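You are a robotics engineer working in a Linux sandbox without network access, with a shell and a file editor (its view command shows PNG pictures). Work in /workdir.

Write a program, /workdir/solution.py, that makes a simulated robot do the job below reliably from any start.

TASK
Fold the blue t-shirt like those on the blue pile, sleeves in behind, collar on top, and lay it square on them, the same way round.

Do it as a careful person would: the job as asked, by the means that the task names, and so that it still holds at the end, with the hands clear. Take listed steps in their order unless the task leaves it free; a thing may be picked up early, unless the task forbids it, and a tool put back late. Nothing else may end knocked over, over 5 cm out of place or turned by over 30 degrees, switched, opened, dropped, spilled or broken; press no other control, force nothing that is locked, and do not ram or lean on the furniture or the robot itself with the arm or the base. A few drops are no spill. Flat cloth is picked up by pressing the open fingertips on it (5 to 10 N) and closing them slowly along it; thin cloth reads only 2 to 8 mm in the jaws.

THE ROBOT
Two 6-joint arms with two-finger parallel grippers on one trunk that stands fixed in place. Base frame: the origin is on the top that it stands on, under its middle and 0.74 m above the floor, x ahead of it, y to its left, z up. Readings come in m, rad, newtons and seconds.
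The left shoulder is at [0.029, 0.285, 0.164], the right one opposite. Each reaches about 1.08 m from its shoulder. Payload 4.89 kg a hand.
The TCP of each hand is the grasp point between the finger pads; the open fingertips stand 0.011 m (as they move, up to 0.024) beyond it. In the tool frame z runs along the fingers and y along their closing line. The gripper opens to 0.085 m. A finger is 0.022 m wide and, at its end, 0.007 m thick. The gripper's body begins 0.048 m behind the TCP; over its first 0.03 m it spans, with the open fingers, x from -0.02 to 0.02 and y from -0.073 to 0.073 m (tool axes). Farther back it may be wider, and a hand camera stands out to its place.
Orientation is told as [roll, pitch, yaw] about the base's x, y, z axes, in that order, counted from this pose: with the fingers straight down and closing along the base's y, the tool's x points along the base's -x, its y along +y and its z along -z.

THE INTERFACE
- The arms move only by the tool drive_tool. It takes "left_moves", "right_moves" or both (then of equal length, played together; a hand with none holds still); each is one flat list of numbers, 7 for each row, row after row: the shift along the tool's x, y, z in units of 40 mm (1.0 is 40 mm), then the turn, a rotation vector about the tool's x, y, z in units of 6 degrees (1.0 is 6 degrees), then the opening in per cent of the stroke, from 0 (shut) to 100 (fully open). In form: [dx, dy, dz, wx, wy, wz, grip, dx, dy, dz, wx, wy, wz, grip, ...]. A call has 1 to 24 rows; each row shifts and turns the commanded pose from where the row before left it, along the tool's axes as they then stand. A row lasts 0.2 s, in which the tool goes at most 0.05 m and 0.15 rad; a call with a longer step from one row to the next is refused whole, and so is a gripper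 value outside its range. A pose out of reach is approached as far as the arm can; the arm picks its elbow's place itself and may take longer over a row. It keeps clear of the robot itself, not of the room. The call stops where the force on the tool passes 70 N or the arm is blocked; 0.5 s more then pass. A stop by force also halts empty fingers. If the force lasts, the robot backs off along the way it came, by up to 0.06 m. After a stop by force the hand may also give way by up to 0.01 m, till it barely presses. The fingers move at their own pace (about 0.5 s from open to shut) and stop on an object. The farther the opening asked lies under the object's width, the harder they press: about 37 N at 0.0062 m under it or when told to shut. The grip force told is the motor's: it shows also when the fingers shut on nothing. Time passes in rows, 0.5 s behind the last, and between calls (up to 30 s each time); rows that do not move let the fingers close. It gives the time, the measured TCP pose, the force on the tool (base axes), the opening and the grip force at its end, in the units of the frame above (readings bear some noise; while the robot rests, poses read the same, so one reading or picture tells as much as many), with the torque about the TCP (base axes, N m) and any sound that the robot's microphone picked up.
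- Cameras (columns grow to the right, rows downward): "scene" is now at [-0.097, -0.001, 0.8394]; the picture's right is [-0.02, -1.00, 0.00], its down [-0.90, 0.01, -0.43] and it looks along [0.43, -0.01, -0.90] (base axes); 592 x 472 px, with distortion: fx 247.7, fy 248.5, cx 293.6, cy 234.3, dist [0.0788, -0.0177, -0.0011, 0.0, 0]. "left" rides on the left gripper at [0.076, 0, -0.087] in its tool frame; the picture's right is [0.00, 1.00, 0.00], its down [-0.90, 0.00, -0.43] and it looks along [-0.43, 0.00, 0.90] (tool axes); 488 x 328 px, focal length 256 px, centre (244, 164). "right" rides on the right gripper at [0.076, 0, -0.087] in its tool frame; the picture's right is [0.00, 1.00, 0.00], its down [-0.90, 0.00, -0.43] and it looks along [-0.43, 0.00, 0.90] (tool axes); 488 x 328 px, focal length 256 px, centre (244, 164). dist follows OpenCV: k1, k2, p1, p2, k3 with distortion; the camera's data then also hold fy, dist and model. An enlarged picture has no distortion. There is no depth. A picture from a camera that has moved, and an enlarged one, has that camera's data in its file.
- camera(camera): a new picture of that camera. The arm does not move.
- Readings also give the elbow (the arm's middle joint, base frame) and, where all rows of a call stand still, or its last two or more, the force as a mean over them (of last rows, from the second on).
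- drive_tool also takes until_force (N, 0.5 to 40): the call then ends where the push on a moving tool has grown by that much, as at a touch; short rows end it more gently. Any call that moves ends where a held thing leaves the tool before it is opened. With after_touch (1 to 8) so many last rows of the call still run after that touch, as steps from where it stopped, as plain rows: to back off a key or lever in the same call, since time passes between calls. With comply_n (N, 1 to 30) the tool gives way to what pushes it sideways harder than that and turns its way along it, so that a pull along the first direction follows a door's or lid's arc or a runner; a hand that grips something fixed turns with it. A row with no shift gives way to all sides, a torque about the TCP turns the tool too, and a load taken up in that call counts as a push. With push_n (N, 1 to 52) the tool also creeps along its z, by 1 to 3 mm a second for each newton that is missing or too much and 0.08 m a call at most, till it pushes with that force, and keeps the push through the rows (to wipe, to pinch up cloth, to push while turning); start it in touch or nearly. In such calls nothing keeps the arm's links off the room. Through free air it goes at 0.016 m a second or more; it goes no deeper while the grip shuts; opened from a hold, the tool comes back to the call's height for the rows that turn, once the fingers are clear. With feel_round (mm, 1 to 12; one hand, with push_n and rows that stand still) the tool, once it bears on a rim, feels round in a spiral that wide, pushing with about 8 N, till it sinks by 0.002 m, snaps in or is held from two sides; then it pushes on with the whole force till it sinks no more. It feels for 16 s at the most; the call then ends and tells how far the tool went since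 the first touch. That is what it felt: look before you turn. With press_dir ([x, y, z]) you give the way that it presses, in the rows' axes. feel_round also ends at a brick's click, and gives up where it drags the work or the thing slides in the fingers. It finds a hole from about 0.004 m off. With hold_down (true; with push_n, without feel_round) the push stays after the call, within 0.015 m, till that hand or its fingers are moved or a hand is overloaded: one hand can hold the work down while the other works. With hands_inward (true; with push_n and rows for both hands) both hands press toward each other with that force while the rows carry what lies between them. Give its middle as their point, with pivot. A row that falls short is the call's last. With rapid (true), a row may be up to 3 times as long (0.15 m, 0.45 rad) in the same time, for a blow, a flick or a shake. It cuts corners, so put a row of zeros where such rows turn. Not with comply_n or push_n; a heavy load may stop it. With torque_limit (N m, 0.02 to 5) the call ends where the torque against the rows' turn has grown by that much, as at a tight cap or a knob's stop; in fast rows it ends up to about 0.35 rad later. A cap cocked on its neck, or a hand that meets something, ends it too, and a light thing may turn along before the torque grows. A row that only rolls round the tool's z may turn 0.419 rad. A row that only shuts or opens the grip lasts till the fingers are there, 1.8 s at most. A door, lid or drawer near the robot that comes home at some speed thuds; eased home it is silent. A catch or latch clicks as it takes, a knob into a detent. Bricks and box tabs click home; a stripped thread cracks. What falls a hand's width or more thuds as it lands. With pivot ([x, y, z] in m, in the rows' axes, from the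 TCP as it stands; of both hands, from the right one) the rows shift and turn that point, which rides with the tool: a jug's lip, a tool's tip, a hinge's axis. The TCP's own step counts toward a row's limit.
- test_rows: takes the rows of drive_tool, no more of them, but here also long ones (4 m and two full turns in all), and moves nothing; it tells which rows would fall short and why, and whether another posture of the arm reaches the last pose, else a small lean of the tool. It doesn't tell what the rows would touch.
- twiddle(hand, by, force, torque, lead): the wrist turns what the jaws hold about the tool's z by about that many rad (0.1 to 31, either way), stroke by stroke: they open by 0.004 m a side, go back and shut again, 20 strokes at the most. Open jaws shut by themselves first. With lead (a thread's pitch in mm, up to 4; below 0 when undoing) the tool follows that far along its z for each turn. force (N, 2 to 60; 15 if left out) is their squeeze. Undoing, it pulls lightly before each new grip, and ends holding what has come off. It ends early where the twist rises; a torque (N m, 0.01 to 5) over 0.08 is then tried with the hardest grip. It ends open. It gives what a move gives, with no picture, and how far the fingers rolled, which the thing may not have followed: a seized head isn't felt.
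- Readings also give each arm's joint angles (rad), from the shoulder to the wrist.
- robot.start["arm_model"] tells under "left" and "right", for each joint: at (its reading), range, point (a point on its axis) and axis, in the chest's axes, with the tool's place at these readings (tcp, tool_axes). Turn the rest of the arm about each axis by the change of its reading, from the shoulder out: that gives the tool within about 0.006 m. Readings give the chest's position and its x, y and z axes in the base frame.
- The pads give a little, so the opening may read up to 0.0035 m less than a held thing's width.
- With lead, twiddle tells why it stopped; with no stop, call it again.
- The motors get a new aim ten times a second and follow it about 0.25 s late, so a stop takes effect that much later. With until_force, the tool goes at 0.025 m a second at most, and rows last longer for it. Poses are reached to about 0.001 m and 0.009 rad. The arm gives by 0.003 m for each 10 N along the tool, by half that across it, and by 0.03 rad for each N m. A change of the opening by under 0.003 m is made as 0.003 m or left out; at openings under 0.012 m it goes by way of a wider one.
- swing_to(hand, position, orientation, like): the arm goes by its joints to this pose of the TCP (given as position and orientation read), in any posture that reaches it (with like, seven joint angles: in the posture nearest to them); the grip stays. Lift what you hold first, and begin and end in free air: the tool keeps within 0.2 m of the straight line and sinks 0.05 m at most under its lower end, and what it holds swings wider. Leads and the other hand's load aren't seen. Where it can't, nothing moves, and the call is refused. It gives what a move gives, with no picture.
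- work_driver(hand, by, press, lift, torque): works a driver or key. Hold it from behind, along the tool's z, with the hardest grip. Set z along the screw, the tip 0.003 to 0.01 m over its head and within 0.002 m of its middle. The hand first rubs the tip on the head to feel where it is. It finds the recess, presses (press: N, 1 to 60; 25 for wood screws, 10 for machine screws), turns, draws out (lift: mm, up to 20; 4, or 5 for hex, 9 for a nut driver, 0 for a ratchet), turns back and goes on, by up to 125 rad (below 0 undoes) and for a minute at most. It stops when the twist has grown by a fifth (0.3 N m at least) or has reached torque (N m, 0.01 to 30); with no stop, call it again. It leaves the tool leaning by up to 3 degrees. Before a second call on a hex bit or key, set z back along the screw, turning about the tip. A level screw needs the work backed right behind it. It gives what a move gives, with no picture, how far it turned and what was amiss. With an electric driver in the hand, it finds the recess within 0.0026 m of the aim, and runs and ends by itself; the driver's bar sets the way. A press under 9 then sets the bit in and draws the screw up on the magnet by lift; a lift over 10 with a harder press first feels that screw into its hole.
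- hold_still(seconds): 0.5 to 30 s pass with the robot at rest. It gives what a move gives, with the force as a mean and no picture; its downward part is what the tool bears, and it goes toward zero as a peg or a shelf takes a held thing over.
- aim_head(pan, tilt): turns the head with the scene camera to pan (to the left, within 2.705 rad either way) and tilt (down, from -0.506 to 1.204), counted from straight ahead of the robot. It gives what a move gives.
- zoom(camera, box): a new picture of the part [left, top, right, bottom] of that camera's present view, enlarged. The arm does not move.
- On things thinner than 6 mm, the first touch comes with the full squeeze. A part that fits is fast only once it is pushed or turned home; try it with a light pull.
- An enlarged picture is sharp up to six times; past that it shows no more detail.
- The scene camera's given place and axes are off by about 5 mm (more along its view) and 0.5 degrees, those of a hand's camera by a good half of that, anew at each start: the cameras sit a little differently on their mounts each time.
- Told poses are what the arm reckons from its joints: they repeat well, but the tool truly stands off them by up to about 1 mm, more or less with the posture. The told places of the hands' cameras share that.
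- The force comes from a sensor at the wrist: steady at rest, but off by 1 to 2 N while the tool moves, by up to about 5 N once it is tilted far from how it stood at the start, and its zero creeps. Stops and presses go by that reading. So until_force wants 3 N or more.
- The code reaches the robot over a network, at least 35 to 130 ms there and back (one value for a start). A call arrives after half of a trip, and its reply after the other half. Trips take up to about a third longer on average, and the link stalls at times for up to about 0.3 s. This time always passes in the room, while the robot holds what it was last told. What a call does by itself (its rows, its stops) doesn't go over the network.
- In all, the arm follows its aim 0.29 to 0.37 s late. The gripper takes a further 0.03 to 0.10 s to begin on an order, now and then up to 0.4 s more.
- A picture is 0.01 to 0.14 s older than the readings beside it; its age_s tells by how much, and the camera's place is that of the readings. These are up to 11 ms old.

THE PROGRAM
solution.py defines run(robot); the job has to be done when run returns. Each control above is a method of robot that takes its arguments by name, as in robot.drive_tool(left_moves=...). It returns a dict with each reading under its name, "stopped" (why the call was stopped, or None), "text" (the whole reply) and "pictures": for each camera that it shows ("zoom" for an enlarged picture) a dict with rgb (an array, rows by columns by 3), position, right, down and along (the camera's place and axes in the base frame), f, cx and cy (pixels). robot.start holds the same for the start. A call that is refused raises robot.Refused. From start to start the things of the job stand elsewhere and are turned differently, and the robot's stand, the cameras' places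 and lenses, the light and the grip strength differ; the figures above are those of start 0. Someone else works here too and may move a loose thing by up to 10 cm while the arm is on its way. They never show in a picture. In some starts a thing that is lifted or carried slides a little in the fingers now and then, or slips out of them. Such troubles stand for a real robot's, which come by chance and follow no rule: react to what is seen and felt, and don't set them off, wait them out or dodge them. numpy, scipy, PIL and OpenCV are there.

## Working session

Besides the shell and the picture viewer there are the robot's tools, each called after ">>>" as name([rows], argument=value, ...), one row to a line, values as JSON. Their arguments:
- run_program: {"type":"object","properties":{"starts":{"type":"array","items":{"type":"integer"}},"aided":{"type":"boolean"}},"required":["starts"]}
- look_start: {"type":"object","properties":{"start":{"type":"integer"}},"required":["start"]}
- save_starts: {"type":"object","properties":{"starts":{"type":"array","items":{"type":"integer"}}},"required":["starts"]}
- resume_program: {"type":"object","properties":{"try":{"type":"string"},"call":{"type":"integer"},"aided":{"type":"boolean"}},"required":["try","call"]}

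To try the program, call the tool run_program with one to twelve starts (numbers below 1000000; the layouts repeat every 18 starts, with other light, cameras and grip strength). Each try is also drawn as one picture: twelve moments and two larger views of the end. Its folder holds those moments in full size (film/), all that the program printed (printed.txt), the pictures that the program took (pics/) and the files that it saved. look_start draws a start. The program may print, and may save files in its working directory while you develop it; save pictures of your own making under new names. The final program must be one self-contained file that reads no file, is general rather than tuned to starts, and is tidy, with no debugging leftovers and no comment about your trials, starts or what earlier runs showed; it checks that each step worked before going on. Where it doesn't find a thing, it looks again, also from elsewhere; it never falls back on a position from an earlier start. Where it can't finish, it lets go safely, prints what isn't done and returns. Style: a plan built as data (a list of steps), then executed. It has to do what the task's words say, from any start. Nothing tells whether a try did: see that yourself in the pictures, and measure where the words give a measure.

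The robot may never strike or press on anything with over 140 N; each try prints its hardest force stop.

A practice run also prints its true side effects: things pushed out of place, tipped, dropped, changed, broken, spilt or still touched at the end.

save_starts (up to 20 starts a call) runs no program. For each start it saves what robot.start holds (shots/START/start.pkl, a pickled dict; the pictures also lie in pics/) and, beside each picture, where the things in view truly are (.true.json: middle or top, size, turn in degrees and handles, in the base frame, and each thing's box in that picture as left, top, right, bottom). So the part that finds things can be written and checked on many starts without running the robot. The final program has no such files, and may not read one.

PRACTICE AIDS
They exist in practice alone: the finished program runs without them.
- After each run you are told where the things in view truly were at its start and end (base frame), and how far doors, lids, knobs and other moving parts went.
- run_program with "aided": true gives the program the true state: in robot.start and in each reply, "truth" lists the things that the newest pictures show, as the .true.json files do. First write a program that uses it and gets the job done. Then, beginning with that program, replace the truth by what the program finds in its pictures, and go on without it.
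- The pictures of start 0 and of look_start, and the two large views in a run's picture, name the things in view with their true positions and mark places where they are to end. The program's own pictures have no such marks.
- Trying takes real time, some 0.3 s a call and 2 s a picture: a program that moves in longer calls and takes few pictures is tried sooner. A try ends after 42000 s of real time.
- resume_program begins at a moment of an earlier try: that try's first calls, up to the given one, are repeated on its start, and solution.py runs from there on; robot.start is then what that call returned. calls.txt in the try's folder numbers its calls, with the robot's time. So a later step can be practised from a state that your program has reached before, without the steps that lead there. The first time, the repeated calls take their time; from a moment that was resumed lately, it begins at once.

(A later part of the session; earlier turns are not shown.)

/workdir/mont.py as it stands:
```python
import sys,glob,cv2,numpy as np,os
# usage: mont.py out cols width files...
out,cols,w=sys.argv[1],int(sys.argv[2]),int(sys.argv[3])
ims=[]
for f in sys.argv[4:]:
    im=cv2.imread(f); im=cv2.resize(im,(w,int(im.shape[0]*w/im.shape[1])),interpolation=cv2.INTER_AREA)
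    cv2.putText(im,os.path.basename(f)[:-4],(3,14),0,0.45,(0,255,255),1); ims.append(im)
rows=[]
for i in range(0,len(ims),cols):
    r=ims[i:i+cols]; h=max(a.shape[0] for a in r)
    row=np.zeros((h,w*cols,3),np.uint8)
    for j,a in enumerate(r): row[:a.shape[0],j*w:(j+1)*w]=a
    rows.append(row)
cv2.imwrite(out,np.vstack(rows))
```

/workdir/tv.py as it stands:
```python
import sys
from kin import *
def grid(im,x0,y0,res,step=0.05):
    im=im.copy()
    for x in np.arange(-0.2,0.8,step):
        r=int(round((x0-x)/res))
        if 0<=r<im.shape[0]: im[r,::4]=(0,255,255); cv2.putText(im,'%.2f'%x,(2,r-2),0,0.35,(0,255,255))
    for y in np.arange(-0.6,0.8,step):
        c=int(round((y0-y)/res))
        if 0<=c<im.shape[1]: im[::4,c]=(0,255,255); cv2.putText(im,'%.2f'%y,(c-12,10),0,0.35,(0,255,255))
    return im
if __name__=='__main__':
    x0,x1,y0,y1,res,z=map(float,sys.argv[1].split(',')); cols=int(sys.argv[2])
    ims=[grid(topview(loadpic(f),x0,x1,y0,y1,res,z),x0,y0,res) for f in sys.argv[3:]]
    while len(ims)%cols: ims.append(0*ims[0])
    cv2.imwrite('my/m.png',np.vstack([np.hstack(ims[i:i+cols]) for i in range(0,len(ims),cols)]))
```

>>> run_program(starts=[0,1,2,3,4,5,6,7,8,9,10,11], aided=true)

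```text
start 0: the program ran to its end; ended at 93 s after 69 calls; force stops 0; side effects: none; picture: runs/007_start0/film.png
truly, at the start (base frame, m): blue t-shirt middle [0.303, -0.078, 0.002], its own corners (two of the hem, then the upper outer ends) [[0.505, -0.279, 0.002], [0.558, 0.049, 0.002], [0.23, 0.189, 0.003], [0.149, -0.309, 0.003]], the middle of its top edge [0.103, -0.046, 0.002], 100% lying open; folded blue t-shirt middle [0.402, 0.343, 0.031], turned 85.0 degrees; folded blue t-shirt middle [0.392, 0.345, 0.01], turned 82.0 degrees
truly, at the end (base frame, m): blue t-shirt middle [0.378, 0.344, 0.054], its own corners (two of the hem, then the upper outer ends) [[0.271, 0.313, 0.055], [0.276, 0.373, 0.039], [0.349, 0.292, 0.058], [0.397, 0.326, 0.046]], the middle of its top edge [0.281, 0.349, 0.045], 26% lying open; folded blue t-shirt middle [0.402, 0.343, 0.031], turned 85.0 degrees; folded blue t-shirt middle [0.392, 0.345, 0.01], turned 82.0 degrees

start 1: the program ran to its end; ended at 96 s after 69 calls; force stops 0; side effects: none; picture: runs/007_start1/film.png
truly, at the start (base frame, m): blue t-shirt middle [0.309, 0.045, 0.002], its own corners (two of the hem, then the upper outer ends) [[0.54, -0.122, 0.002], [0.54, 0.211, 0.002], [0.194, 0.297, 0.003], [0.194, -0.207, 0.003]], the middle of its top edge [0.106, 0.045, 0.002], 100% lying open; folded blue t-shirt middle [0.316, 0.467, 0.031], turned 109.0 degrees; folded blue t-shirt middle [0.307, 0.457, 0.01], turned 107.0 degrees
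truly, at the end (base frame, m): blue t-shirt middle [0.264, 0.448, 0.061], its own corners (two of the hem, then the upper outer ends) [[0.282, 0.413, 0.043], [0.264, 0.471, 0.043], [0.227, 0.39, 0.064], [0.244, 0.417, 0.065]], the middle of its top edge [0.262, 0.455, 0.043], 18% lying open; folded blue t-shirt middle [0.316, 0.467, 0.031], turned 109.0 degrees; folded blue t-shirt middle [0.307, 0.457, 0.01], turned 107.0 degrees

start 2: the program ran to its end; ended at 89 s after 69 calls; force stops 0; side effects: none; picture: runs/007_start2/film.png
truly, at the start (base frame, m): blue t-shirt middle [0.306, -0.064, 0.002], its own corners (two of the hem, then the upper outer ends) [[0.536, -0.232, 0.002], [0.539, 0.101, 0.002], [0.193, 0.189, 0.003], [0.19, -0.315, 0.003]], the middle of its top edge [0.103, -0.063, 0.002], 100% lying open; folded blue t-shirt middle [0.394, 0.398, 0.031], turned 103.0 degrees; folded blue t-shirt middle [0.383, 0.385, 0.01], turned 100.0 degrees
truly, at the end (base frame, m): blue t-shirt middle [0.395, 0.397, 0.054], its own corners (two of the hem, then the upper outer ends) [[0.315, 0.341, 0.052], [0.306, 0.394, 0.053], [0.375, 0.342, 0.059], [0.36, 0.368, 0.047]], the middle of its top edge [0.297, 0.365, 0.044], 27% lying open; folded blue t-shirt middle [0.394, 0.398, 0.031], turned 103.0 degrees; folded blue t-shirt middle [0.383, 0.385, 0.01], turned 100.0 degrees

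start 3: the program ran to its end; ended at 87 s after 69 calls; force stops 0; side effects: none; picture: runs/007_start3/film.png
truly, at the start (base frame, m): blue t-shirt middle [0.287, -0.054, 0.002], its own corners (two of the hem, then the upper outer ends) [[0.538, -0.19, 0.002], [0.495, 0.141, 0.002], [0.141, 0.182, 0.003], [0.205, -0.319, 0.003]], the middle of its top edge [0.086, -0.08, 0.002], 100% lying open; folded blue t-shirt middle [0.305, 0.371, 0.031], turned 86.0 degrees; folded blue t-shirt middle [0.296, 0.372, 0.01], turned 83.0 degrees
truly, at the end (base frame, m): blue t-shirt middle [0.246, 0.37, 0.062], its own corners (two of the hem, then the upper outer ends) [[0.267, 0.305, 0.043], [0.278, 0.408, 0.043], [0.189, 0.324, 0.073], [0.224, 0.36, 0.06]], the middle of its top edge [0.215, 0.383, 0.043], 19% lying open; folded blue t-shirt middle [0.305, 0.371, 0.031], turned 86.0 degrees; folded blue t-shirt middle [0.295, 0.372, 0.01], turned 83.0 degrees

start 4: the program ran to its end; ended at 98 s after 69 calls; force stops 0; side effects: none; picture: runs/007_start4/film.png
truly, at the start (base frame, m): blue t-shirt middle [0.303, -0.055, 0.002], its own corners (two of the hem, then the upper outer ends) [[0.523, -0.235, 0.002], [0.544, 0.097, 0.002], [0.204, 0.204, 0.003], [0.172, -0.299, 0.003]], the middle of its top edge [0.1, -0.042, 0.002], 100% lying open; folded blue t-shirt middle [0.38, 0.39, 0.031], turned 106.0 degrees; folded blue t-shirt middle [0.37, 0.378, 0.01], turned 103.0 degrees
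truly, at the end (base frame, m): blue t-shirt middle [0.331, 0.371, 0.051], its own corners (two of the hem, then the upper outer ends) [[0.252, 0.307, 0.033], [0.244, 0.371, 0.02], [0.301, 0.316, 0.068], [0.378, 0.299, 0.061]], the middle of its top edge [0.246, 0.354, 0.017], 26% lying open; folded blue t-shirt middle [0.38, 0.39, 0.031], turned 106.0 degrees; folded blue t-shirt middle [0.37, 0.378, 0.01], turned 103.0 degrees

start 5: the program ran to its end; ended at 85 s after 69 calls; force stops 0; side effects: none; picture: runs/007_start5/film.png
truly, at the start (base frame, m): blue t-shirt middle [0.309, -0.005, 0.002], its own corners (two of the hem, then the upper outer ends) [[0.54, -0.172, 0.002], [0.54, 0.161, 0.002], [0.194, 0.247, 0.003], [0.194, -0.257, 0.003]], the middle of its top edge [0.106, -0.005, 0.002], 100% lying open; folded blue t-shirt middle [0.396, 0.384, 0.031], turned 84.0 degrees; folded blue t-shirt middle [0.386, 0.386, 0.01], turned 81.0 degrees
truly, at the end (base frame, m): blue t-shirt middle [0.336, 0.388, 0.062], its own corners (two of the hem, then the upper outer ends) [[0.315, 0.331, 0.043], [0.336, 0.416, 0.043], [0.312, 0.367, 0.046], [0.294, 0.279, 0.054]], the middle of its top edge [0.323, 0.409, 0.043], 21% lying open; folded blue t-shirt middle [0.396, 0.384, 0.031], turned 84.0 degrees; folded blue t-shirt middle [0.386, 0.386, 0.01], turned 81.0 degrees

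start 6: the program ran to its end; ended at 94 s after 69 calls; force stops 0; side effects: none; picture: runs/007_start6/film.png
truly, at the start (base frame, m): blue t-shirt middle [0.309, -0.005, 0.002], its own corners (two of the hem, then the upper outer ends) [[0.54, -0.172, 0.002], [0.54, 0.161, 0.002], [0.194, 0.247, 0.003], [0.194, -0.257, 0.003]], the middle of its top edge [0.106, -0.005, 0.002], 100% lying open; folded blue t-shirt middle [0.377, 0.37, 0.031], turned 86.0 degrees; folded blue t-shirt middle [0.367, 0.371, 0.01], turned 83.0 degrees
truly, at the end (base frame, m): blue t-shirt middle [0.39, 0.33, 0.063], its own corners (two of the hem, then the upper outer ends) [[0.383, 0.297, 0.043], [0.41, 0.289, 0.043], [0.344, 0.294, 0.074], [0.384, 0.344, 0.069]], the middle of its top edge [0.312, 0.357, 0.043], 19% lying open; folded blue t-shirt middle [0.377, 0.37, 0.031], turned 86.0 degrees; folded blue t-shirt middle [0.367, 0.371, 0.01], turned 83.0 degrees

start 7: the program ran to its end; ended at 82 s after 69 calls; force stops 0; side effects: none; picture: runs/007_start7/film.png
truly, at the start (base frame, m): blue t-shirt middle [0.314, -0.03, 0.002], its own corners (two of the hem, then the upper outer ends) [[0.546, -0.196, 0.002], [0.545, 0.137, 0.002], [0.199, 0.222, 0.003], [0.2, -0.283, 0.003]], the middle of its top edge [0.111, -0.03, 0.002], 100% lying open; folded blue t-shirt middle [0.371, 0.404, 0.031], turned 110.0 degrees; folded blue t-shirt middle [0.363, 0.395, 0.01], turned 108.0 degrees
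truly, at the end (base frame, m): blue t-shirt middle [0.369, 0.395, 0.067], its own corners (two of the hem, then the upper outer ends) [[0.433, 0.384, 0.043], [0.421, 0.43, 0.043], [0.372, 0.339, 0.059], [0.392, 0.306, 0.078]], the middle of its top edge [0.402, 0.399, 0.05], 16% lying open; folded blue t-shirt middle [0.371, 0.404, 0.031], turned 110.0 degrees; folded blue t-shirt middle [0.363, 0.395, 0.01], turned 108.0 degrees

start 8: the program ran to its end; ended at 94 s after 69 calls; force stops 0; side effects: none; picture: runs/007_start8/film.png
truly, at the start (base frame, m): blue t-shirt middle [0.287, -0.079, 0.002], its own corners (two of the hem, then the upper outer ends) [[0.53, -0.229, 0.002], [0.506, 0.103, 0.002], [0.155, 0.164, 0.003], [0.191, -0.339, 0.003]], the middle of its top edge [0.085, -0.094, 0.002], 100% lying open; folded blue t-shirt middle [0.347, 0.382, 0.031], turned 93.0 degrees; folded blue t-shirt middle [0.335, 0.376, 0.01], turned 91.0 degrees
truly, at the end (base frame, m): blue t-shirt middle [0.344, 0.367, 0.066], its own corners (two of the hem, then the upper outer ends) [[0.392, 0.323, 0.043], [0.397, 0.392, 0.044], [0.341, 0.325, 0.057], [0.38, 0.388, 0.051]], the middle of its top edge [0.389, 0.376, 0.044], 15% lying open; folded blue t-shirt middle [0.347, 0.382, 0.031], turned 93.0 degrees; folded blue t-shirt middle [0.335, 0.376, 0.01], turned 91.0 degrees

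start 9: the program ran to its end; ended at 89 s after 69 calls; force stops 0; side effects: none; picture: runs/007_start9/film.png
truly, at the start (base frame, m): blue t-shirt middle [0.283, -0.041, 0.002], its own corners (two of the hem, then the upper outer ends) [[0.514, -0.208, 0.002], [0.515, 0.125, 0.002], [0.169, 0.211, 0.003], [0.168, -0.293, 0.003]], the middle of its top edge [0.08, -0.041, 0.002], 100% lying open; folded blue t-shirt middle [0.405, 0.357, 0.031], turned 88.0 degrees; folded blue t-shirt middle [0.395, 0.356, 0.01], turned 86.0 degrees
truly, at the end (base frame, m): blue t-shirt middle [0.417, 0.359, 0.055], its own corners (two of the hem, then the upper outer ends) [[0.312, 0.333, 0.058], [0.306, 0.367, 0.05], [0.392, 0.306, 0.065], [0.429, 0.359, 0.046]], the middle of its top edge [0.312, 0.359, 0.05], 25% lying open; folded blue t-shirt middle [0.405, 0.357, 0.031], turned 88.0 degrees; folded blue t-shirt middle [0.395, 0.356, 0.01], turned 86.0 degrees

start 10: the program ran to its end; ended at 97 s after 69 calls; force stops 0; side effects: shop tee is still touched; picture: runs/007_start10/film.png
truly, at the start (base frame, m): blue t-shirt middle [0.279, -0.022, 0.002], its own corners (two of the hem, then the upper outer ends) [[0.521, -0.174, 0.002], [0.499, 0.159, 0.002], [0.148, 0.222, 0.003], [0.181, -0.282, 0.003]], the middle of its top edge [0.076, -0.035, 0.002], 100% lying open; folded blue t-shirt middle [0.299, 0.445, 0.031], turned 81.0 degrees; folded blue t-shirt middle [0.289, 0.448, 0.01], turned 78.0 degrees
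truly, at the end (base frame, m): blue t-shirt middle [0.278, 0.454, 0.06], its own corners (two of the hem, then the upper outer ends) [[0.364, 0.525, 0.048], [0.245, 0.477, 0.046], [0.228, 0.41, 0.069], [0.248, 0.36, 0.042]], the middle of its top edge [0.173, 0.457, 0.035], 23% lying open; folded blue t-shirt middle [0.299, 0.445, 0.031], turned 81.0 degrees; folded blue t-shirt middle [0.289, 0.448, 0.01], turned 78.0 degrees

start 11: the program ran to its end; ended at 89 s after 69 calls; force stops 0; side effects: none; picture: runs/007_start11/film.png
truly, at the start (base frame, m): blue t-shirt middle [0.281, -0.04, 0.002], its own corners (two of the hem, then the upper outer ends) [[0.52, -0.195, 0.002], [0.504, 0.137, 0.002], [0.154, 0.206, 0.003], [0.179, -0.298, 0.003]], the middle of its top edge [0.078, -0.05, 0.002], 100% lying open; folded blue t-shirt middle [0.406, 0.405, 0.031], turned 86.0 degrees; folded blue t-shirt middle [0.396, 0.406, 0.01], turned 83.0 degrees
truly, at the end (base frame, m): blue t-shirt middle [0.41, 0.404, 0.06], its own corners (two of the hem, then the upper outer ends) [[0.386, 0.341, 0.048], [0.515, 0.374, 0.002], [0.457, 0.437, 0.042], [0.434, 0.345, 0.054]], the middle of its top edge [0.332, 0.406, 0.05], 27% lying open; folded blue t-shirt middle [0.406, 0.405, 0.031], turned 86.0 degrees; folded blue t-shirt middle [0.396, 0.406, 0.01], turned 83.0 degrees
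```

```bash
cd /workdir && for i in 0 1 2 3 4 5 6 7 8 9 10 11; do echo == $i; grep -v '   T ' runs/007_start$i/log.txt | sed -e 's/\[[-0-9., ]*\] F/F/g' | cut -c1-130 | grep -v -e '^wall' -e '^hang' -e '^laid ' -e ^over -e ^end; done | head -150; ls runs/007_start0/pics | grep png | tr '\n' ' '
```

```text
== 0
variant 0.07 0 36
pinchA lean 0.0 t=19.5 (714) | F[1, -1, 8] g4.4 | F[1, 0, 7] g3.6
frame [0.27352916 0.16281584] -81.31954542564736 [0.0931973  0.24723716] [0.4319967 0.1671874]
pinchB t=42.6 (1461) | F[1, 1, 7] g2.3 | F[2, 0, 6] g2.9
laidB t=46.1 (1588) | F[0, 0, 0] g2.3 | F[0, 2, 0] g2.3
length 0.42486706685631326 [0.42433508 0.04952511] [ 0.42539905 -0.0163905 ] [0.07847244 0.05680736] [ 0.1025748 -0.0106024]
pinchC t=56.8 (1851) | F[0, 3, 8] g3.9 | F[-1, 2, 7] g2.3
laidC t=61.5 (2282) | F[0, 1, 0] g3.6 | F[0, 0, 0] g2.3
pinchD t=77.9 (3013) | F[4, 2, 9] g6.8 | F[-5, -1, 10] g6.0
lift t=81.4 (3238) | F[2, -1, 0] g6.0 | F[-3, 1, -1] g4.7
== 1
variant 0.12 0 50
pinchA lean 0.0 t=11.5 (288) | F[2, 0, 6] g3.1 | F[-1, -1, 7] g3.7
frame [0.274224   0.16148323] -81.20425006078352 [0.09075369 0.24983677] [0.43288554 0.16552904]
pinchB t=34.7 (1271) | F[0, 1, 7] g2.5 | F[0, 0, 8] g2.8
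laidB t=38.3 (1403) | F[1, 0, 1] g2.5 | F[0, 0, 1] g2.8
length 0.42402883527832 [0.4236807  0.05688287] [ 0.42437697 -0.01709358] [0.07873951 0.05763758] [ 0.09115312 -0.00600912]
pinchC t=54.9 (1916) | F[2, 2, 6] g5.6 | F[-1, 1, 7] g6.5
laidC t=60.6 (2212) | F[1, 2, 2] g5.3 | F[-1, 0, 1] g3.1
pinchD t=77.6 (2955) | F[9, 2, 10] g8.1 | F[-6, -1, 10] g7.7
lift t=81.2 (3186) | F[6, 0, 0] g6.8 | F[-6, 1, -1] g6.8
== 2
variant 0.17 0 36
pinchA lean 0.2 t=9.8 (245) | F[0, 0, 8] g3.6 | F[-1, 0, 9] g3.9
frame [0.27603293 0.16305472] -81.63453022983884 [0.0908649  0.24636874] [0.43178701 0.16591304]
pinchB t=31.7 (1225) | F[2, -1, 7] g1.5 | F[1, -1, 6] g3.6
laidB t=35.2 (1350) | F[0, -1, -1] g1.5 | F[1, 0, 0] g3.6
length 0.42421679297328635 [0.42382378 0.02965476] [ 0.42460981 -0.01998779] [0.07943929 0.05907114] [0.09718993 0.00794468]
pinchC t=50.9 (1878) | F[0, 1, 6] g3.6 | F[-1, 2, 7] g3.6
laidC t=56.9 (2195) | F[0, 0, 0] g3.3 | F[-1, 0, 1] g3.3
pinchD t=73.2 (2903) | F[8, 1, 11] g7.5 | F[-8, -2, 11] g8.4
lift t=76.3 (3108) | F[6, -1, -1] g6.3 | F[-6, 1, 0] g7.5
== 3
variant 0.07 1 50
pinchA lean 0.4 t=9.9 (203) | F[1, -1, 8] g3.1 | F[1, -2, 7] g3.6
frame [0.27247652 0.16275856] -81.29967404197852 [0.09042017 0.24870782] [0.43170346 0.16512128]
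pinchB t=32.2 (979) | F[1, 0, 7] g3.6 | F[2, -1, 7] g3.9
laidB t=35.8 (1120) | F[0, 0, 1] g1.6 | F[0, 0, 0] g3.6
length 0.4237382888644559 [0.42283957 0.03949301] [ 0.42463701 -0.02148051] [0.08122546 0.06142007] [ 0.08553457 -0.00297272]
pinchC t=53.4 (1620) | F[0, 2, 7] g7.3 | F[-1, 2, 7] g6.0
laidC t=58.5 (1881) | F[1, 2, 0] g6.5 | F[-1, 0, 1] g3.6
pinchD t=70.9 (2371) | F[11, 2, 10] g8.3 | F[-11, -2, 12] g10.9
lift t=74.1 (2605) | F[9, -1, -1] g6.0 | F[-9, 1, 0] g9.1
== 4
variant 0.12 1 36
pinchA lean 0.0 t=19.6 (773) | F[-3, 0, 12] g4.6 | F[1, 1, 6] g3.4
frame [0.27437534 0.16064835] -81.2614601879001 [0.089656   0.24990452] [0.43270833 0.16479814]
pinchB t=41.9 (1413) | F[0, 1, 6] g1.9 | F[1, 0, 8] g2.7
laidB t=45.6 (1567) | F[1, 0, 1] g1.9 | F[0, 0, 1] g2.3
length 0.42556905954799706 [0.42621168 0.03464971] [ 0.42492644 -0.01978693] [0.07852999 0.05672778] [ 0.08819389 -0.00546233]
pinchC t=57.2 (1865) | F[-1, 2, 10] g4.2 | F[-2, 2, 7] g2.7
laidC t=63.1 (2168) | F[0, 1, 1] g3.4 | F[0, 0, 0] g2.7
pinchD t=81.2 (3109) | F[12, 2, 10] g8.7 | F[-16, -3, 11] g11.0
lift t=84.6 (3423) | F[11, -2, 0] g8.0 | F[-12, 1, -1] g10.3
== 5
variant 0.17 1 50
pinchA lean 0.0 t=11.0 (300) | F[0, -1, 5] g3.7 | F[-2, -1, 8] g3.7
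frame [0.27646742 0.16423087] -82.04606078083864 [0.09344562 0.24798759] [0.43042178 0.16657463]
pinchB t=33.3 (1293) | F[1, 1, 7] g2.1 | F[0, -1, 8] g3.2
laidB t=36.8 (1413) | F[0, 0, 1] g2.1 | F[0, -1, 0] g3.2
length 0.4246228421121627 [0.42450327 0.06084387] [ 0.42474242 -0.01693751] [0.07873621 0.05765943] [0.08215803 0.00265678]
pinchC t=52.3 (1897) | F[0, 2, 7] g6.0 | F[-2, 2, 8] g6.9
laidC t=57.9 (2175) | F[0, 0, 2] g5.3 | F[-2, 0, 2] g3.2
pinchD t=69.6 (2688) | F[12, 0, 11] g7.6 | F[-15, -2, 15] g10.3
lift t=73.0 (3020) | F[11, -3, 1] g6.9 | F[-11, 3, -1] g9.2
== 6
variant 0.07 2 36
pinchA lean 0.0 t=15.6 (734) | F[-3, 4, 18] g3.2 | F[-1, -1, 7] g5.2
frame [0.27303815 0.15791424] -81.00750826814433 [0.08993408 0.24896477] [0.43307474 0.16530184]
pinchB t=39.0 (1666) | F[1, 1, 6] g2.4 | F[2, 1, 7] g3.6
laidB t=42.6 (1838) | F[0, 0, 1] g2.0 | F[1, 0, 0] g3.6
length 0.4243008330363226 [0.42366068 0.04128717] [ 0.42494099 -0.01459986] [0.07810555 0.05851088] [ 0.08962544 -0.00304635]
pinchC t=59.3 (2417) | F[-1, 2, 7] g4.0 | F[0, 3, 7] g2.0
laidC t=64.5 (2814) | F[0, 1, 1] g4.0 | F[-1, 2, -1] g2.0
pinchD t=74.5 (3305) | F[1, -2, 7] g2.0 | F[0, -3, 9] g10.4
lift t=77.9 (3581) | F[0, 0, 0] g1.6 | F[0, 1, -1] g9.2
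== 7
variant 0.12 2 50
pinchA lean 0.0 t=15.9 (518) | F[-1, -1, 8] g4.4 | F[-2, -2, 8] g4.4
frame [0.27495165 0.16501541] -81.85369674723975 [0.09300587 0.24736535] [0.43098011 0.16665961]
pinchB t=33.3 (1158) | F[2, 1, 9] g1.5 | F[2, -1, 7] g2.2
laidB t=36.8 (1285) | F[1, 0, 1] g1.5 | F[1, 0, 0] g2.2
length 0.4259654666682787 [0.42823769 0.0488107 ] [ 0.42369325 -0.01822174] [0.07907105 0.05838466] [ 0.10620571 -0.00611115]
pinchC t=52.1 (1859) | F[0, 1, 7] g4.1 | F[-3, 1, 7] g4.8
laidC t=57.3 (2146) | F[2, 0, 1] g4.1 | F[-3, -1, 1] g4.4
pinchD t=65.7 (2547) | F[1, -3, 9] g8.5 | F[-2, -4, 11] g10.7
lift t=68.7 (2777) | F[1, 0, 1] g8.1 | F[-2, -1, 0] g10.4
== 8
variant 0.17 2 36
pinchA lean 0.4 t=16.0 (554) | F[1, -1, 7] g3.5 | F[-2, 0, 7] g6.0
frame [0.26895513 0.16485573] -81.1024578016894 [0.09015504 0.24707393] [0.43161261 0.16527707]
pinchB t=38.8 (1245) | F[0, 0, 6] g3.2 | F[1, 0, 9] g0.0
laidB t=42.3 (1362) | F[0, 0, 2] g2.7 | F[-1, 0, 0] g0.0
length 0.42693270105859593 [0.42754354 0.04137053] [ 0.42632186 -0.01815684] [0.08044842 0.06129479] [ 0.0750255 -0.0056723]
pinchC t=58.3 (1841) | F[0, 1, 8] g5.3 | F[0, 2, 7] g5.3
laidC t=64.5 (2113) | F[0, 1, 2] g4.5 | F[-1, 0, 2] g2.7
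pinchD t=74.2 (2598) | F[1, -2, 6] g10.7 | F[-1, -2, 8] g10.7
lift t=77.5 (2843) | F[1, -1, 0] g10.0 | F[-1, 0, 0] g9.5
== 9
variant 0.07 3 50
pinchA lean 0.2 t=12.6 (463) | F[2, 0, 5] g3.3 | F[-1, 0, 8] g3.9
frame [0.2683556  0.16415046] -82.25223372104064 [0.08825495 0.24700139] [0.43119748 0.16401091]
pinchB t=34.5 (1510) | F[2, 0, 7] g3.6 | F[1, -1, 8] g4.8
laidB t=38.0 (1662) | F[-1, -2, 1] g2.1 | F[0, 0, 1] g4.8
length 0.4223807287104444 [0.4197384  0.04381407] [ 0.42502305 -0.00635636] [0.08289614 0.06037574] [ 0.07710595 -0.00443532]
pinchC t=53.5 (2227) | F[-1, 2, 7] g6.9 | F[-1, 2, 7] g8.1
laidC t=58.3 (2463) | F[0, -1, 2] g6.0 | F[0, 0, 0] g7.2
pinchD t=72.9 (3206) | F[-1, -2, 8] g8.4 | F[1, -3, 9] g7.5
lift t=76.6 (3493) | F[1, -1, 1] g8.1 | F[0, 0, -1] g6.0
== 10
variant 0.12 3 36
pinchA lean 0.3 t=16.1 (546) | F[1, 0, 6] g4.4 | F[-2, 0, 6] g4.4
frame [0.27460299 0.16422944] -81.34740070598335 [0.0908099 0.2495758] [0.43201227 0.16528496]
pinchB t=38.7 (1577) | F[2, -2, 7] g2.0 | F[1, -1, 6] g2.4
laidB t=42.3 (1717) | F[0, 0, 0] g2.0 | F[0, 0, 0] g2.4
length 0.4255144537704504 [0.42622371 0.04235974] [ 0.4248052  -0.02013816] [0.07973432 0.0586723 ] [ 0.08919061 -0.00548048]
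pinchC t=58.4 (2313) | F[1, 3, 8] g4.0 | F[-1, 2, 7] g2.8
laidC t=64.2 (2585) | F[0, 0, 1] g4.0 | F[-1, 0, 0] g2.4
pinchD t=78.2 (3524) | F[-1, -1, 8] g8.8 | F[0, -2, 9] g6.8
lift t=81.9 (3748) | F[1, 0, 0] g8.0 | F[-1, -1, 0] g6.0
== 11
variant 0.17 3 50
pinchA lean 0.3 t=10.4 (236) | F[1, -1, 4] g3.2 | F[-1, 1, 7] g3.5
frame [0.27506644 0.1623982 ] -81.52192972044065 [0.09029527 0.25035706] [0.43244702 0.16498037]
pinchB t=32.5 (1195) | F[1, 1, 7] g2.1 | F[1, 0, 7] g3.5
laidB t=36.0 (1326) | F[0, 0, 1] g2.1 | F[0, 1, 1] g3.5
length 0.4250885860908007 [0.42348189 0.0329255 ] [ 0.42669528 -0.020128  ] [0.07900845 0.06202955] [ 0.09034339 -0.00436713]
pinchC t=52.8 (1837) | F[1, 1, 8] g7.3 | F[-1, 2, 7] g5.6
laidC t=58.4 (2128) | F[0, 0, 2] g6.3 | F[-1, 0, 1] g3.2
pinchD t=71.7 (2823) | F[0, -3, 8] g6.6 | F[0, -2, 9] g2.1
lift t=75.1 (3018) | F[0, 0, 0] g3.5 | F[0, 0, -1] g2.1
000_left.png 000_right.png 000_scene.png 001_zoom.png 008_zoom.png 012_left.png 013_right.png 014_zoom.png 016_left.png 017_right.png 018_zoom.png 024_left.png 025_right.png 026_zoom.png 029_left.png 030_right.png 031_zoom.png 033_left.png 034_right.png 035_zoom.png 040_left.png 041_right.png 042_zoom.png 044_left.png 045_right.png 046_zoom.png 049_left.png 050_right.png 051_zoom.png 054_left.png 055_right.png 056_zoom.png 060_left.png 061_right.png 062_zoom.png 064_left.png 065_right.png 066_zoom.png 069_left.png 070_right.png 071_zoom.png 073_left.png 074_right.png 075_zoom.png 079_left.png 080_right.png 081_zoom.png 
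```

```bash
cd /workdir && python tv.py 0.58,0.16,0.24,-0.32,0.0012,0.005 4 $(for i in 0 1 2 5; do echo runs/007_start$i/pics/014_zoom.png; done; for i in 0 1 2 5 3 4 6 7; do echo runs/007_start$i/pics/031_zoom.png; done; for i in 0 1 2 5 3 4 6 7; do echo runs/007_start$i/pics/051_zoom.png; done)
```

```text
Traceback (most recent call last):
  File "/workdir/tv.py", line 14, in <module>
    ims=[grid(topview(loadpic(f),x0,x1,y0,y1,res,z),x0,y0,res) for f in sys.argv[3:]]
                      ~~~~~~~^^^
  File "/workdir/kin.py", line 31, in loadpic
    p=json.load(open(f[:-4]+'.json')); p={k:(np.array(v) if isinstance(v,list) else v) for k,v in p.items()}
                ~~~~^^^^^^^^^^^^^^^^
FileNotFoundError: [Errno 2] No such file or directory: 'runs/007_start2/pics/031_zoom.json'
```

View /workdir/my/m.png

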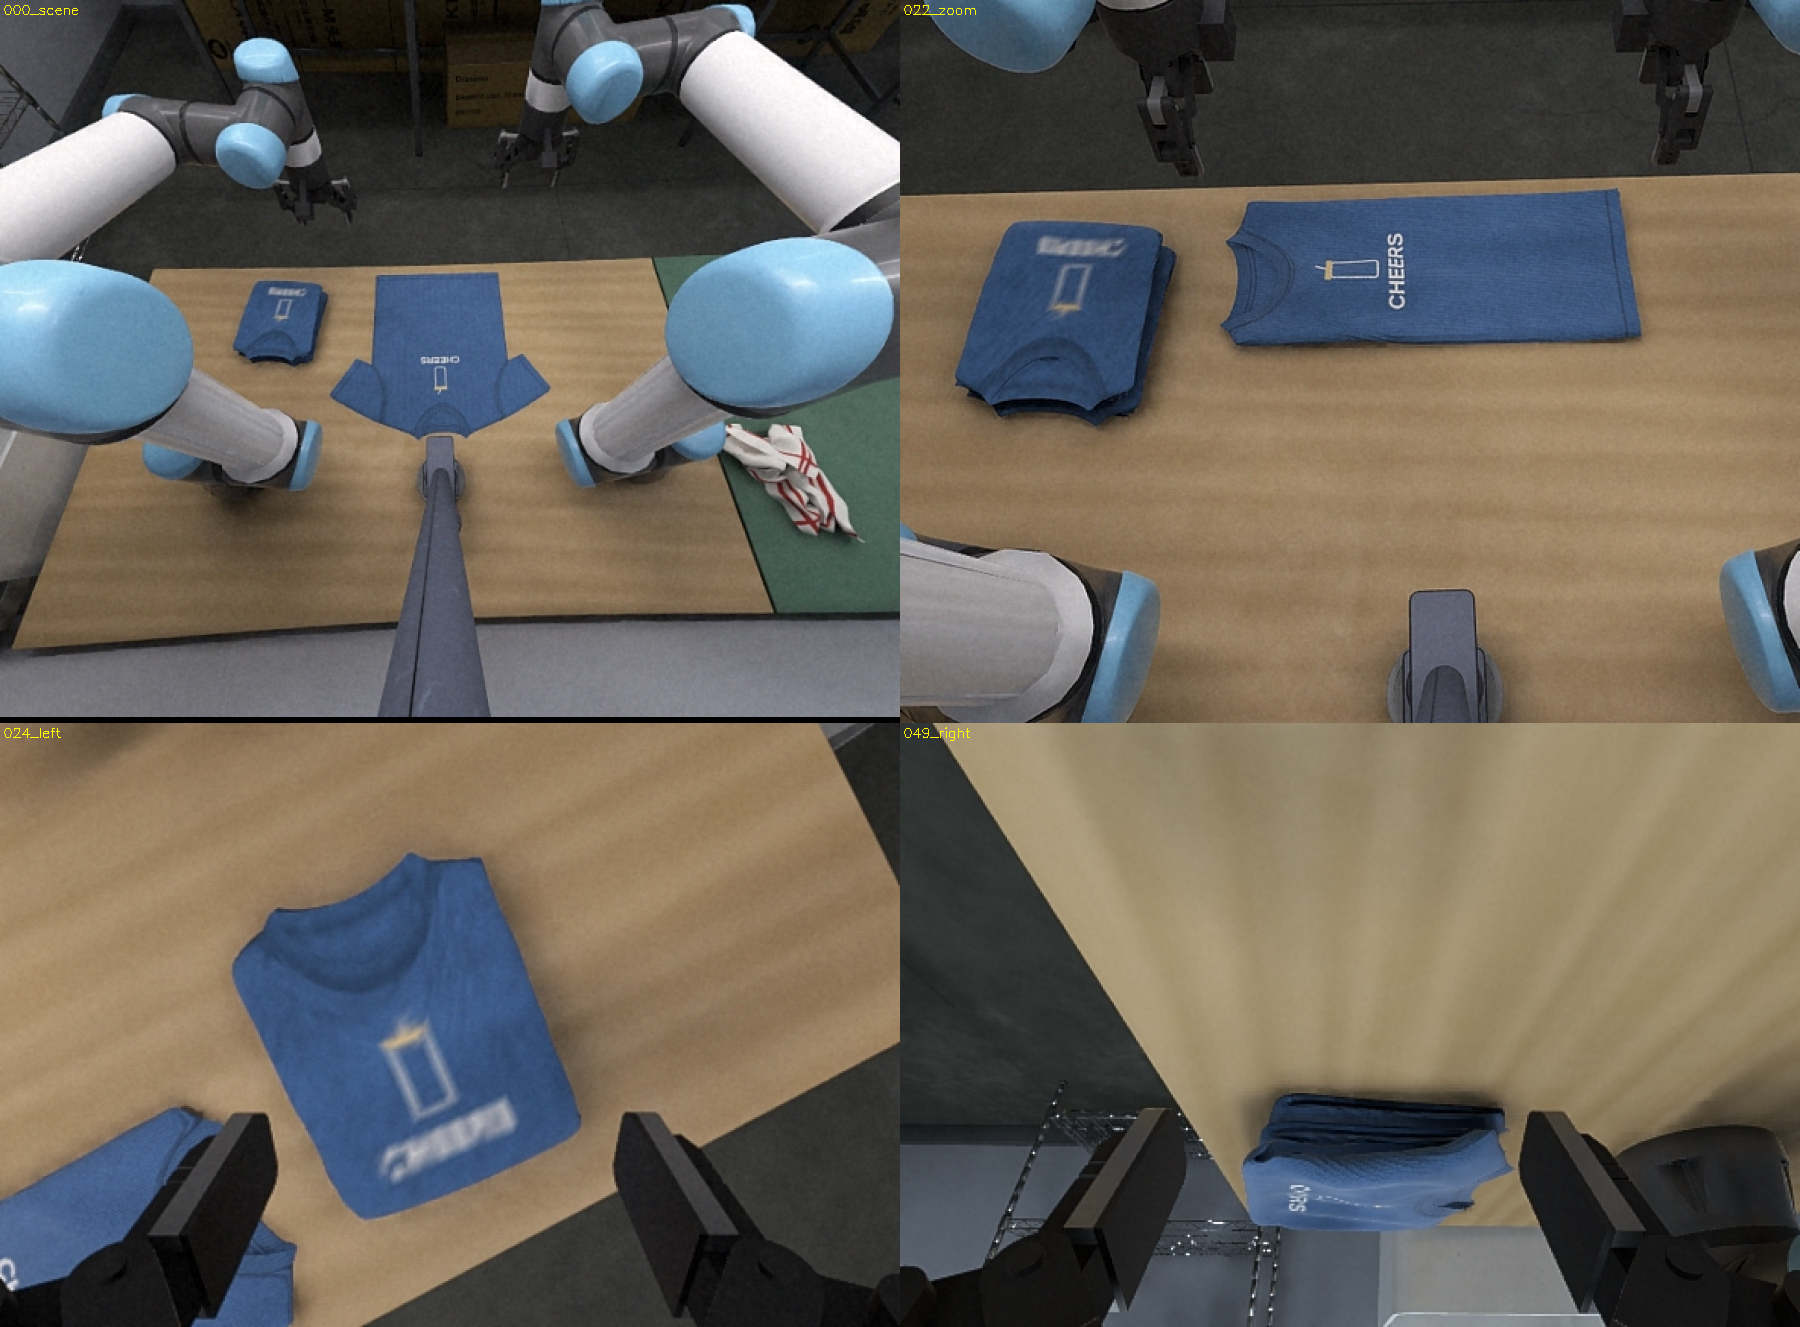

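```bash
cd /workdir && cat > P <<'E'
#!/bin/bash
# P run cam nth starts...
r=$1; c=$2; n=$3; shift 3
for i in "$@"; do ls runs/${r}_start$i/pics/*_$c.png | sed -n ${n}p; done
E
chmod +x P; python tv.py 0.58,0.16,0.24,-0.32,0.0012,0.005 4 $(./P 007 zoom 3 0 1 2 5; ./P 007 zoom 6 0 1 2 5 3 4 6 7; ./P 007 zoom 10 0 1 2 5 3 4 6 7)
```

```text
(no output)
```

View /workdir/my/m.png

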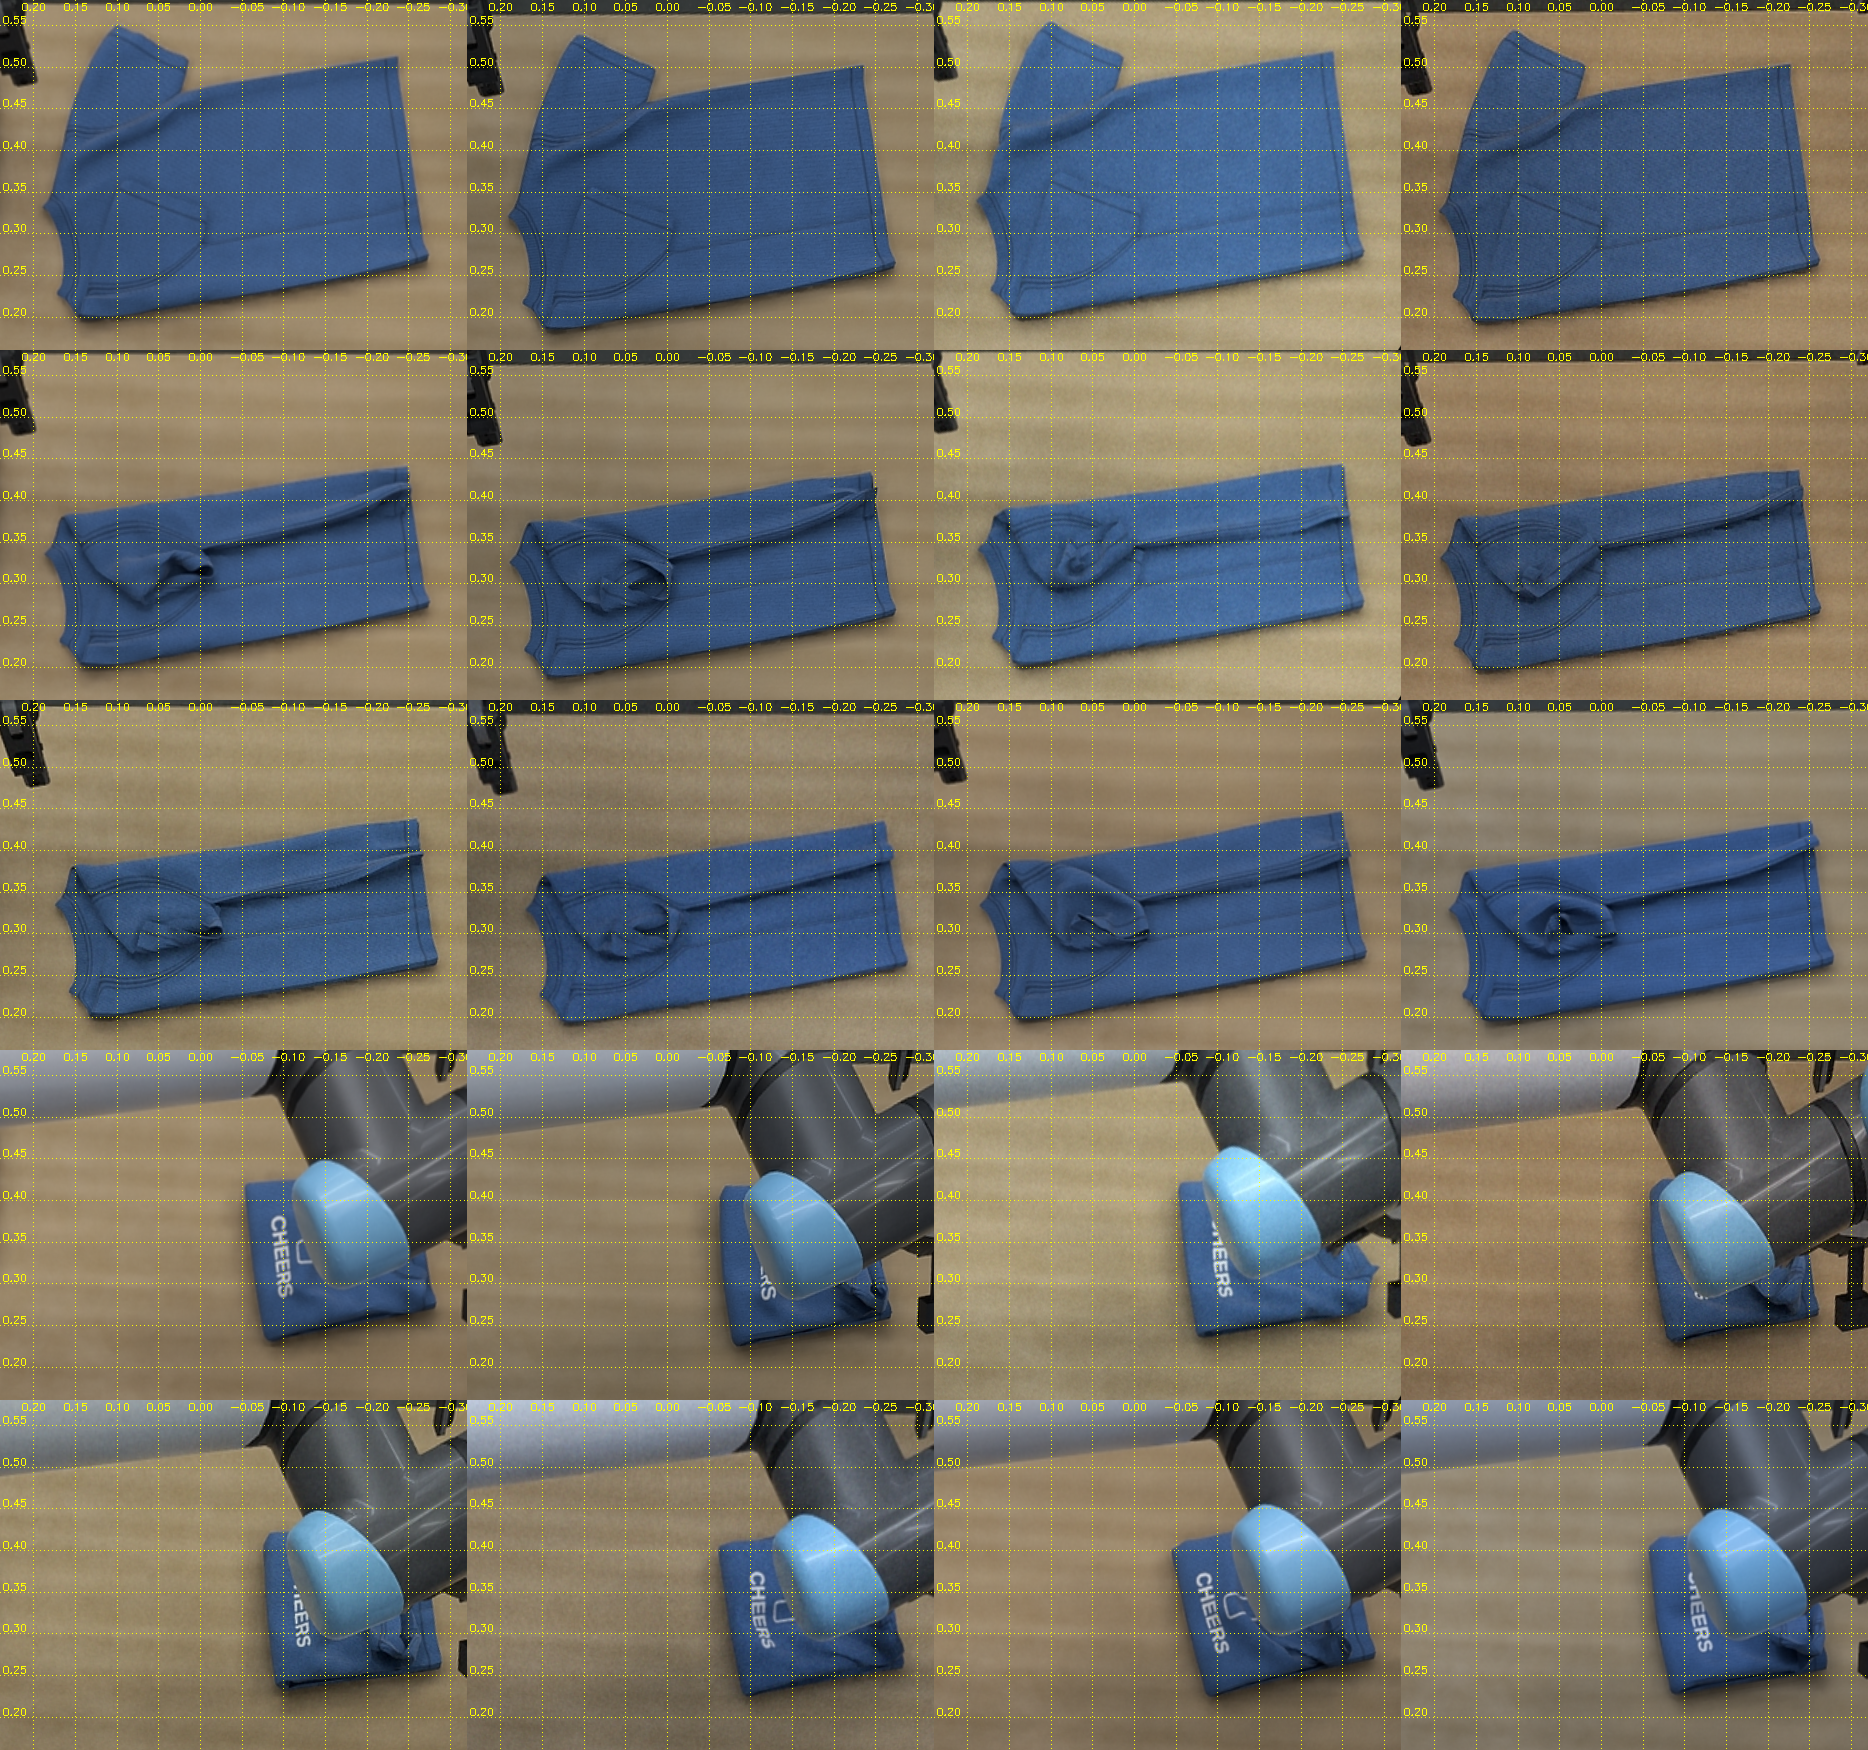

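```bash
cd /workdir && python tv.py 0.56,0.18,0.6,0.22,0.0008,0.055 4 $(for i in 0 1 2 3 4 5 6 7 8 9 10 11; do ls runs/007_start$i/pics/*left.png | tail -1; done); cp my/m.png my/m2.png; python mont.py my/m.png 6 320 $(for s in 0 2 4 9; do for n in 8 9 10 11 12 13; do ./P 007 left $n $s; done; for n in 8 9 10 11 12 13; do ./P 007 right $n $s; done; done)
```

```text
(no output)
```

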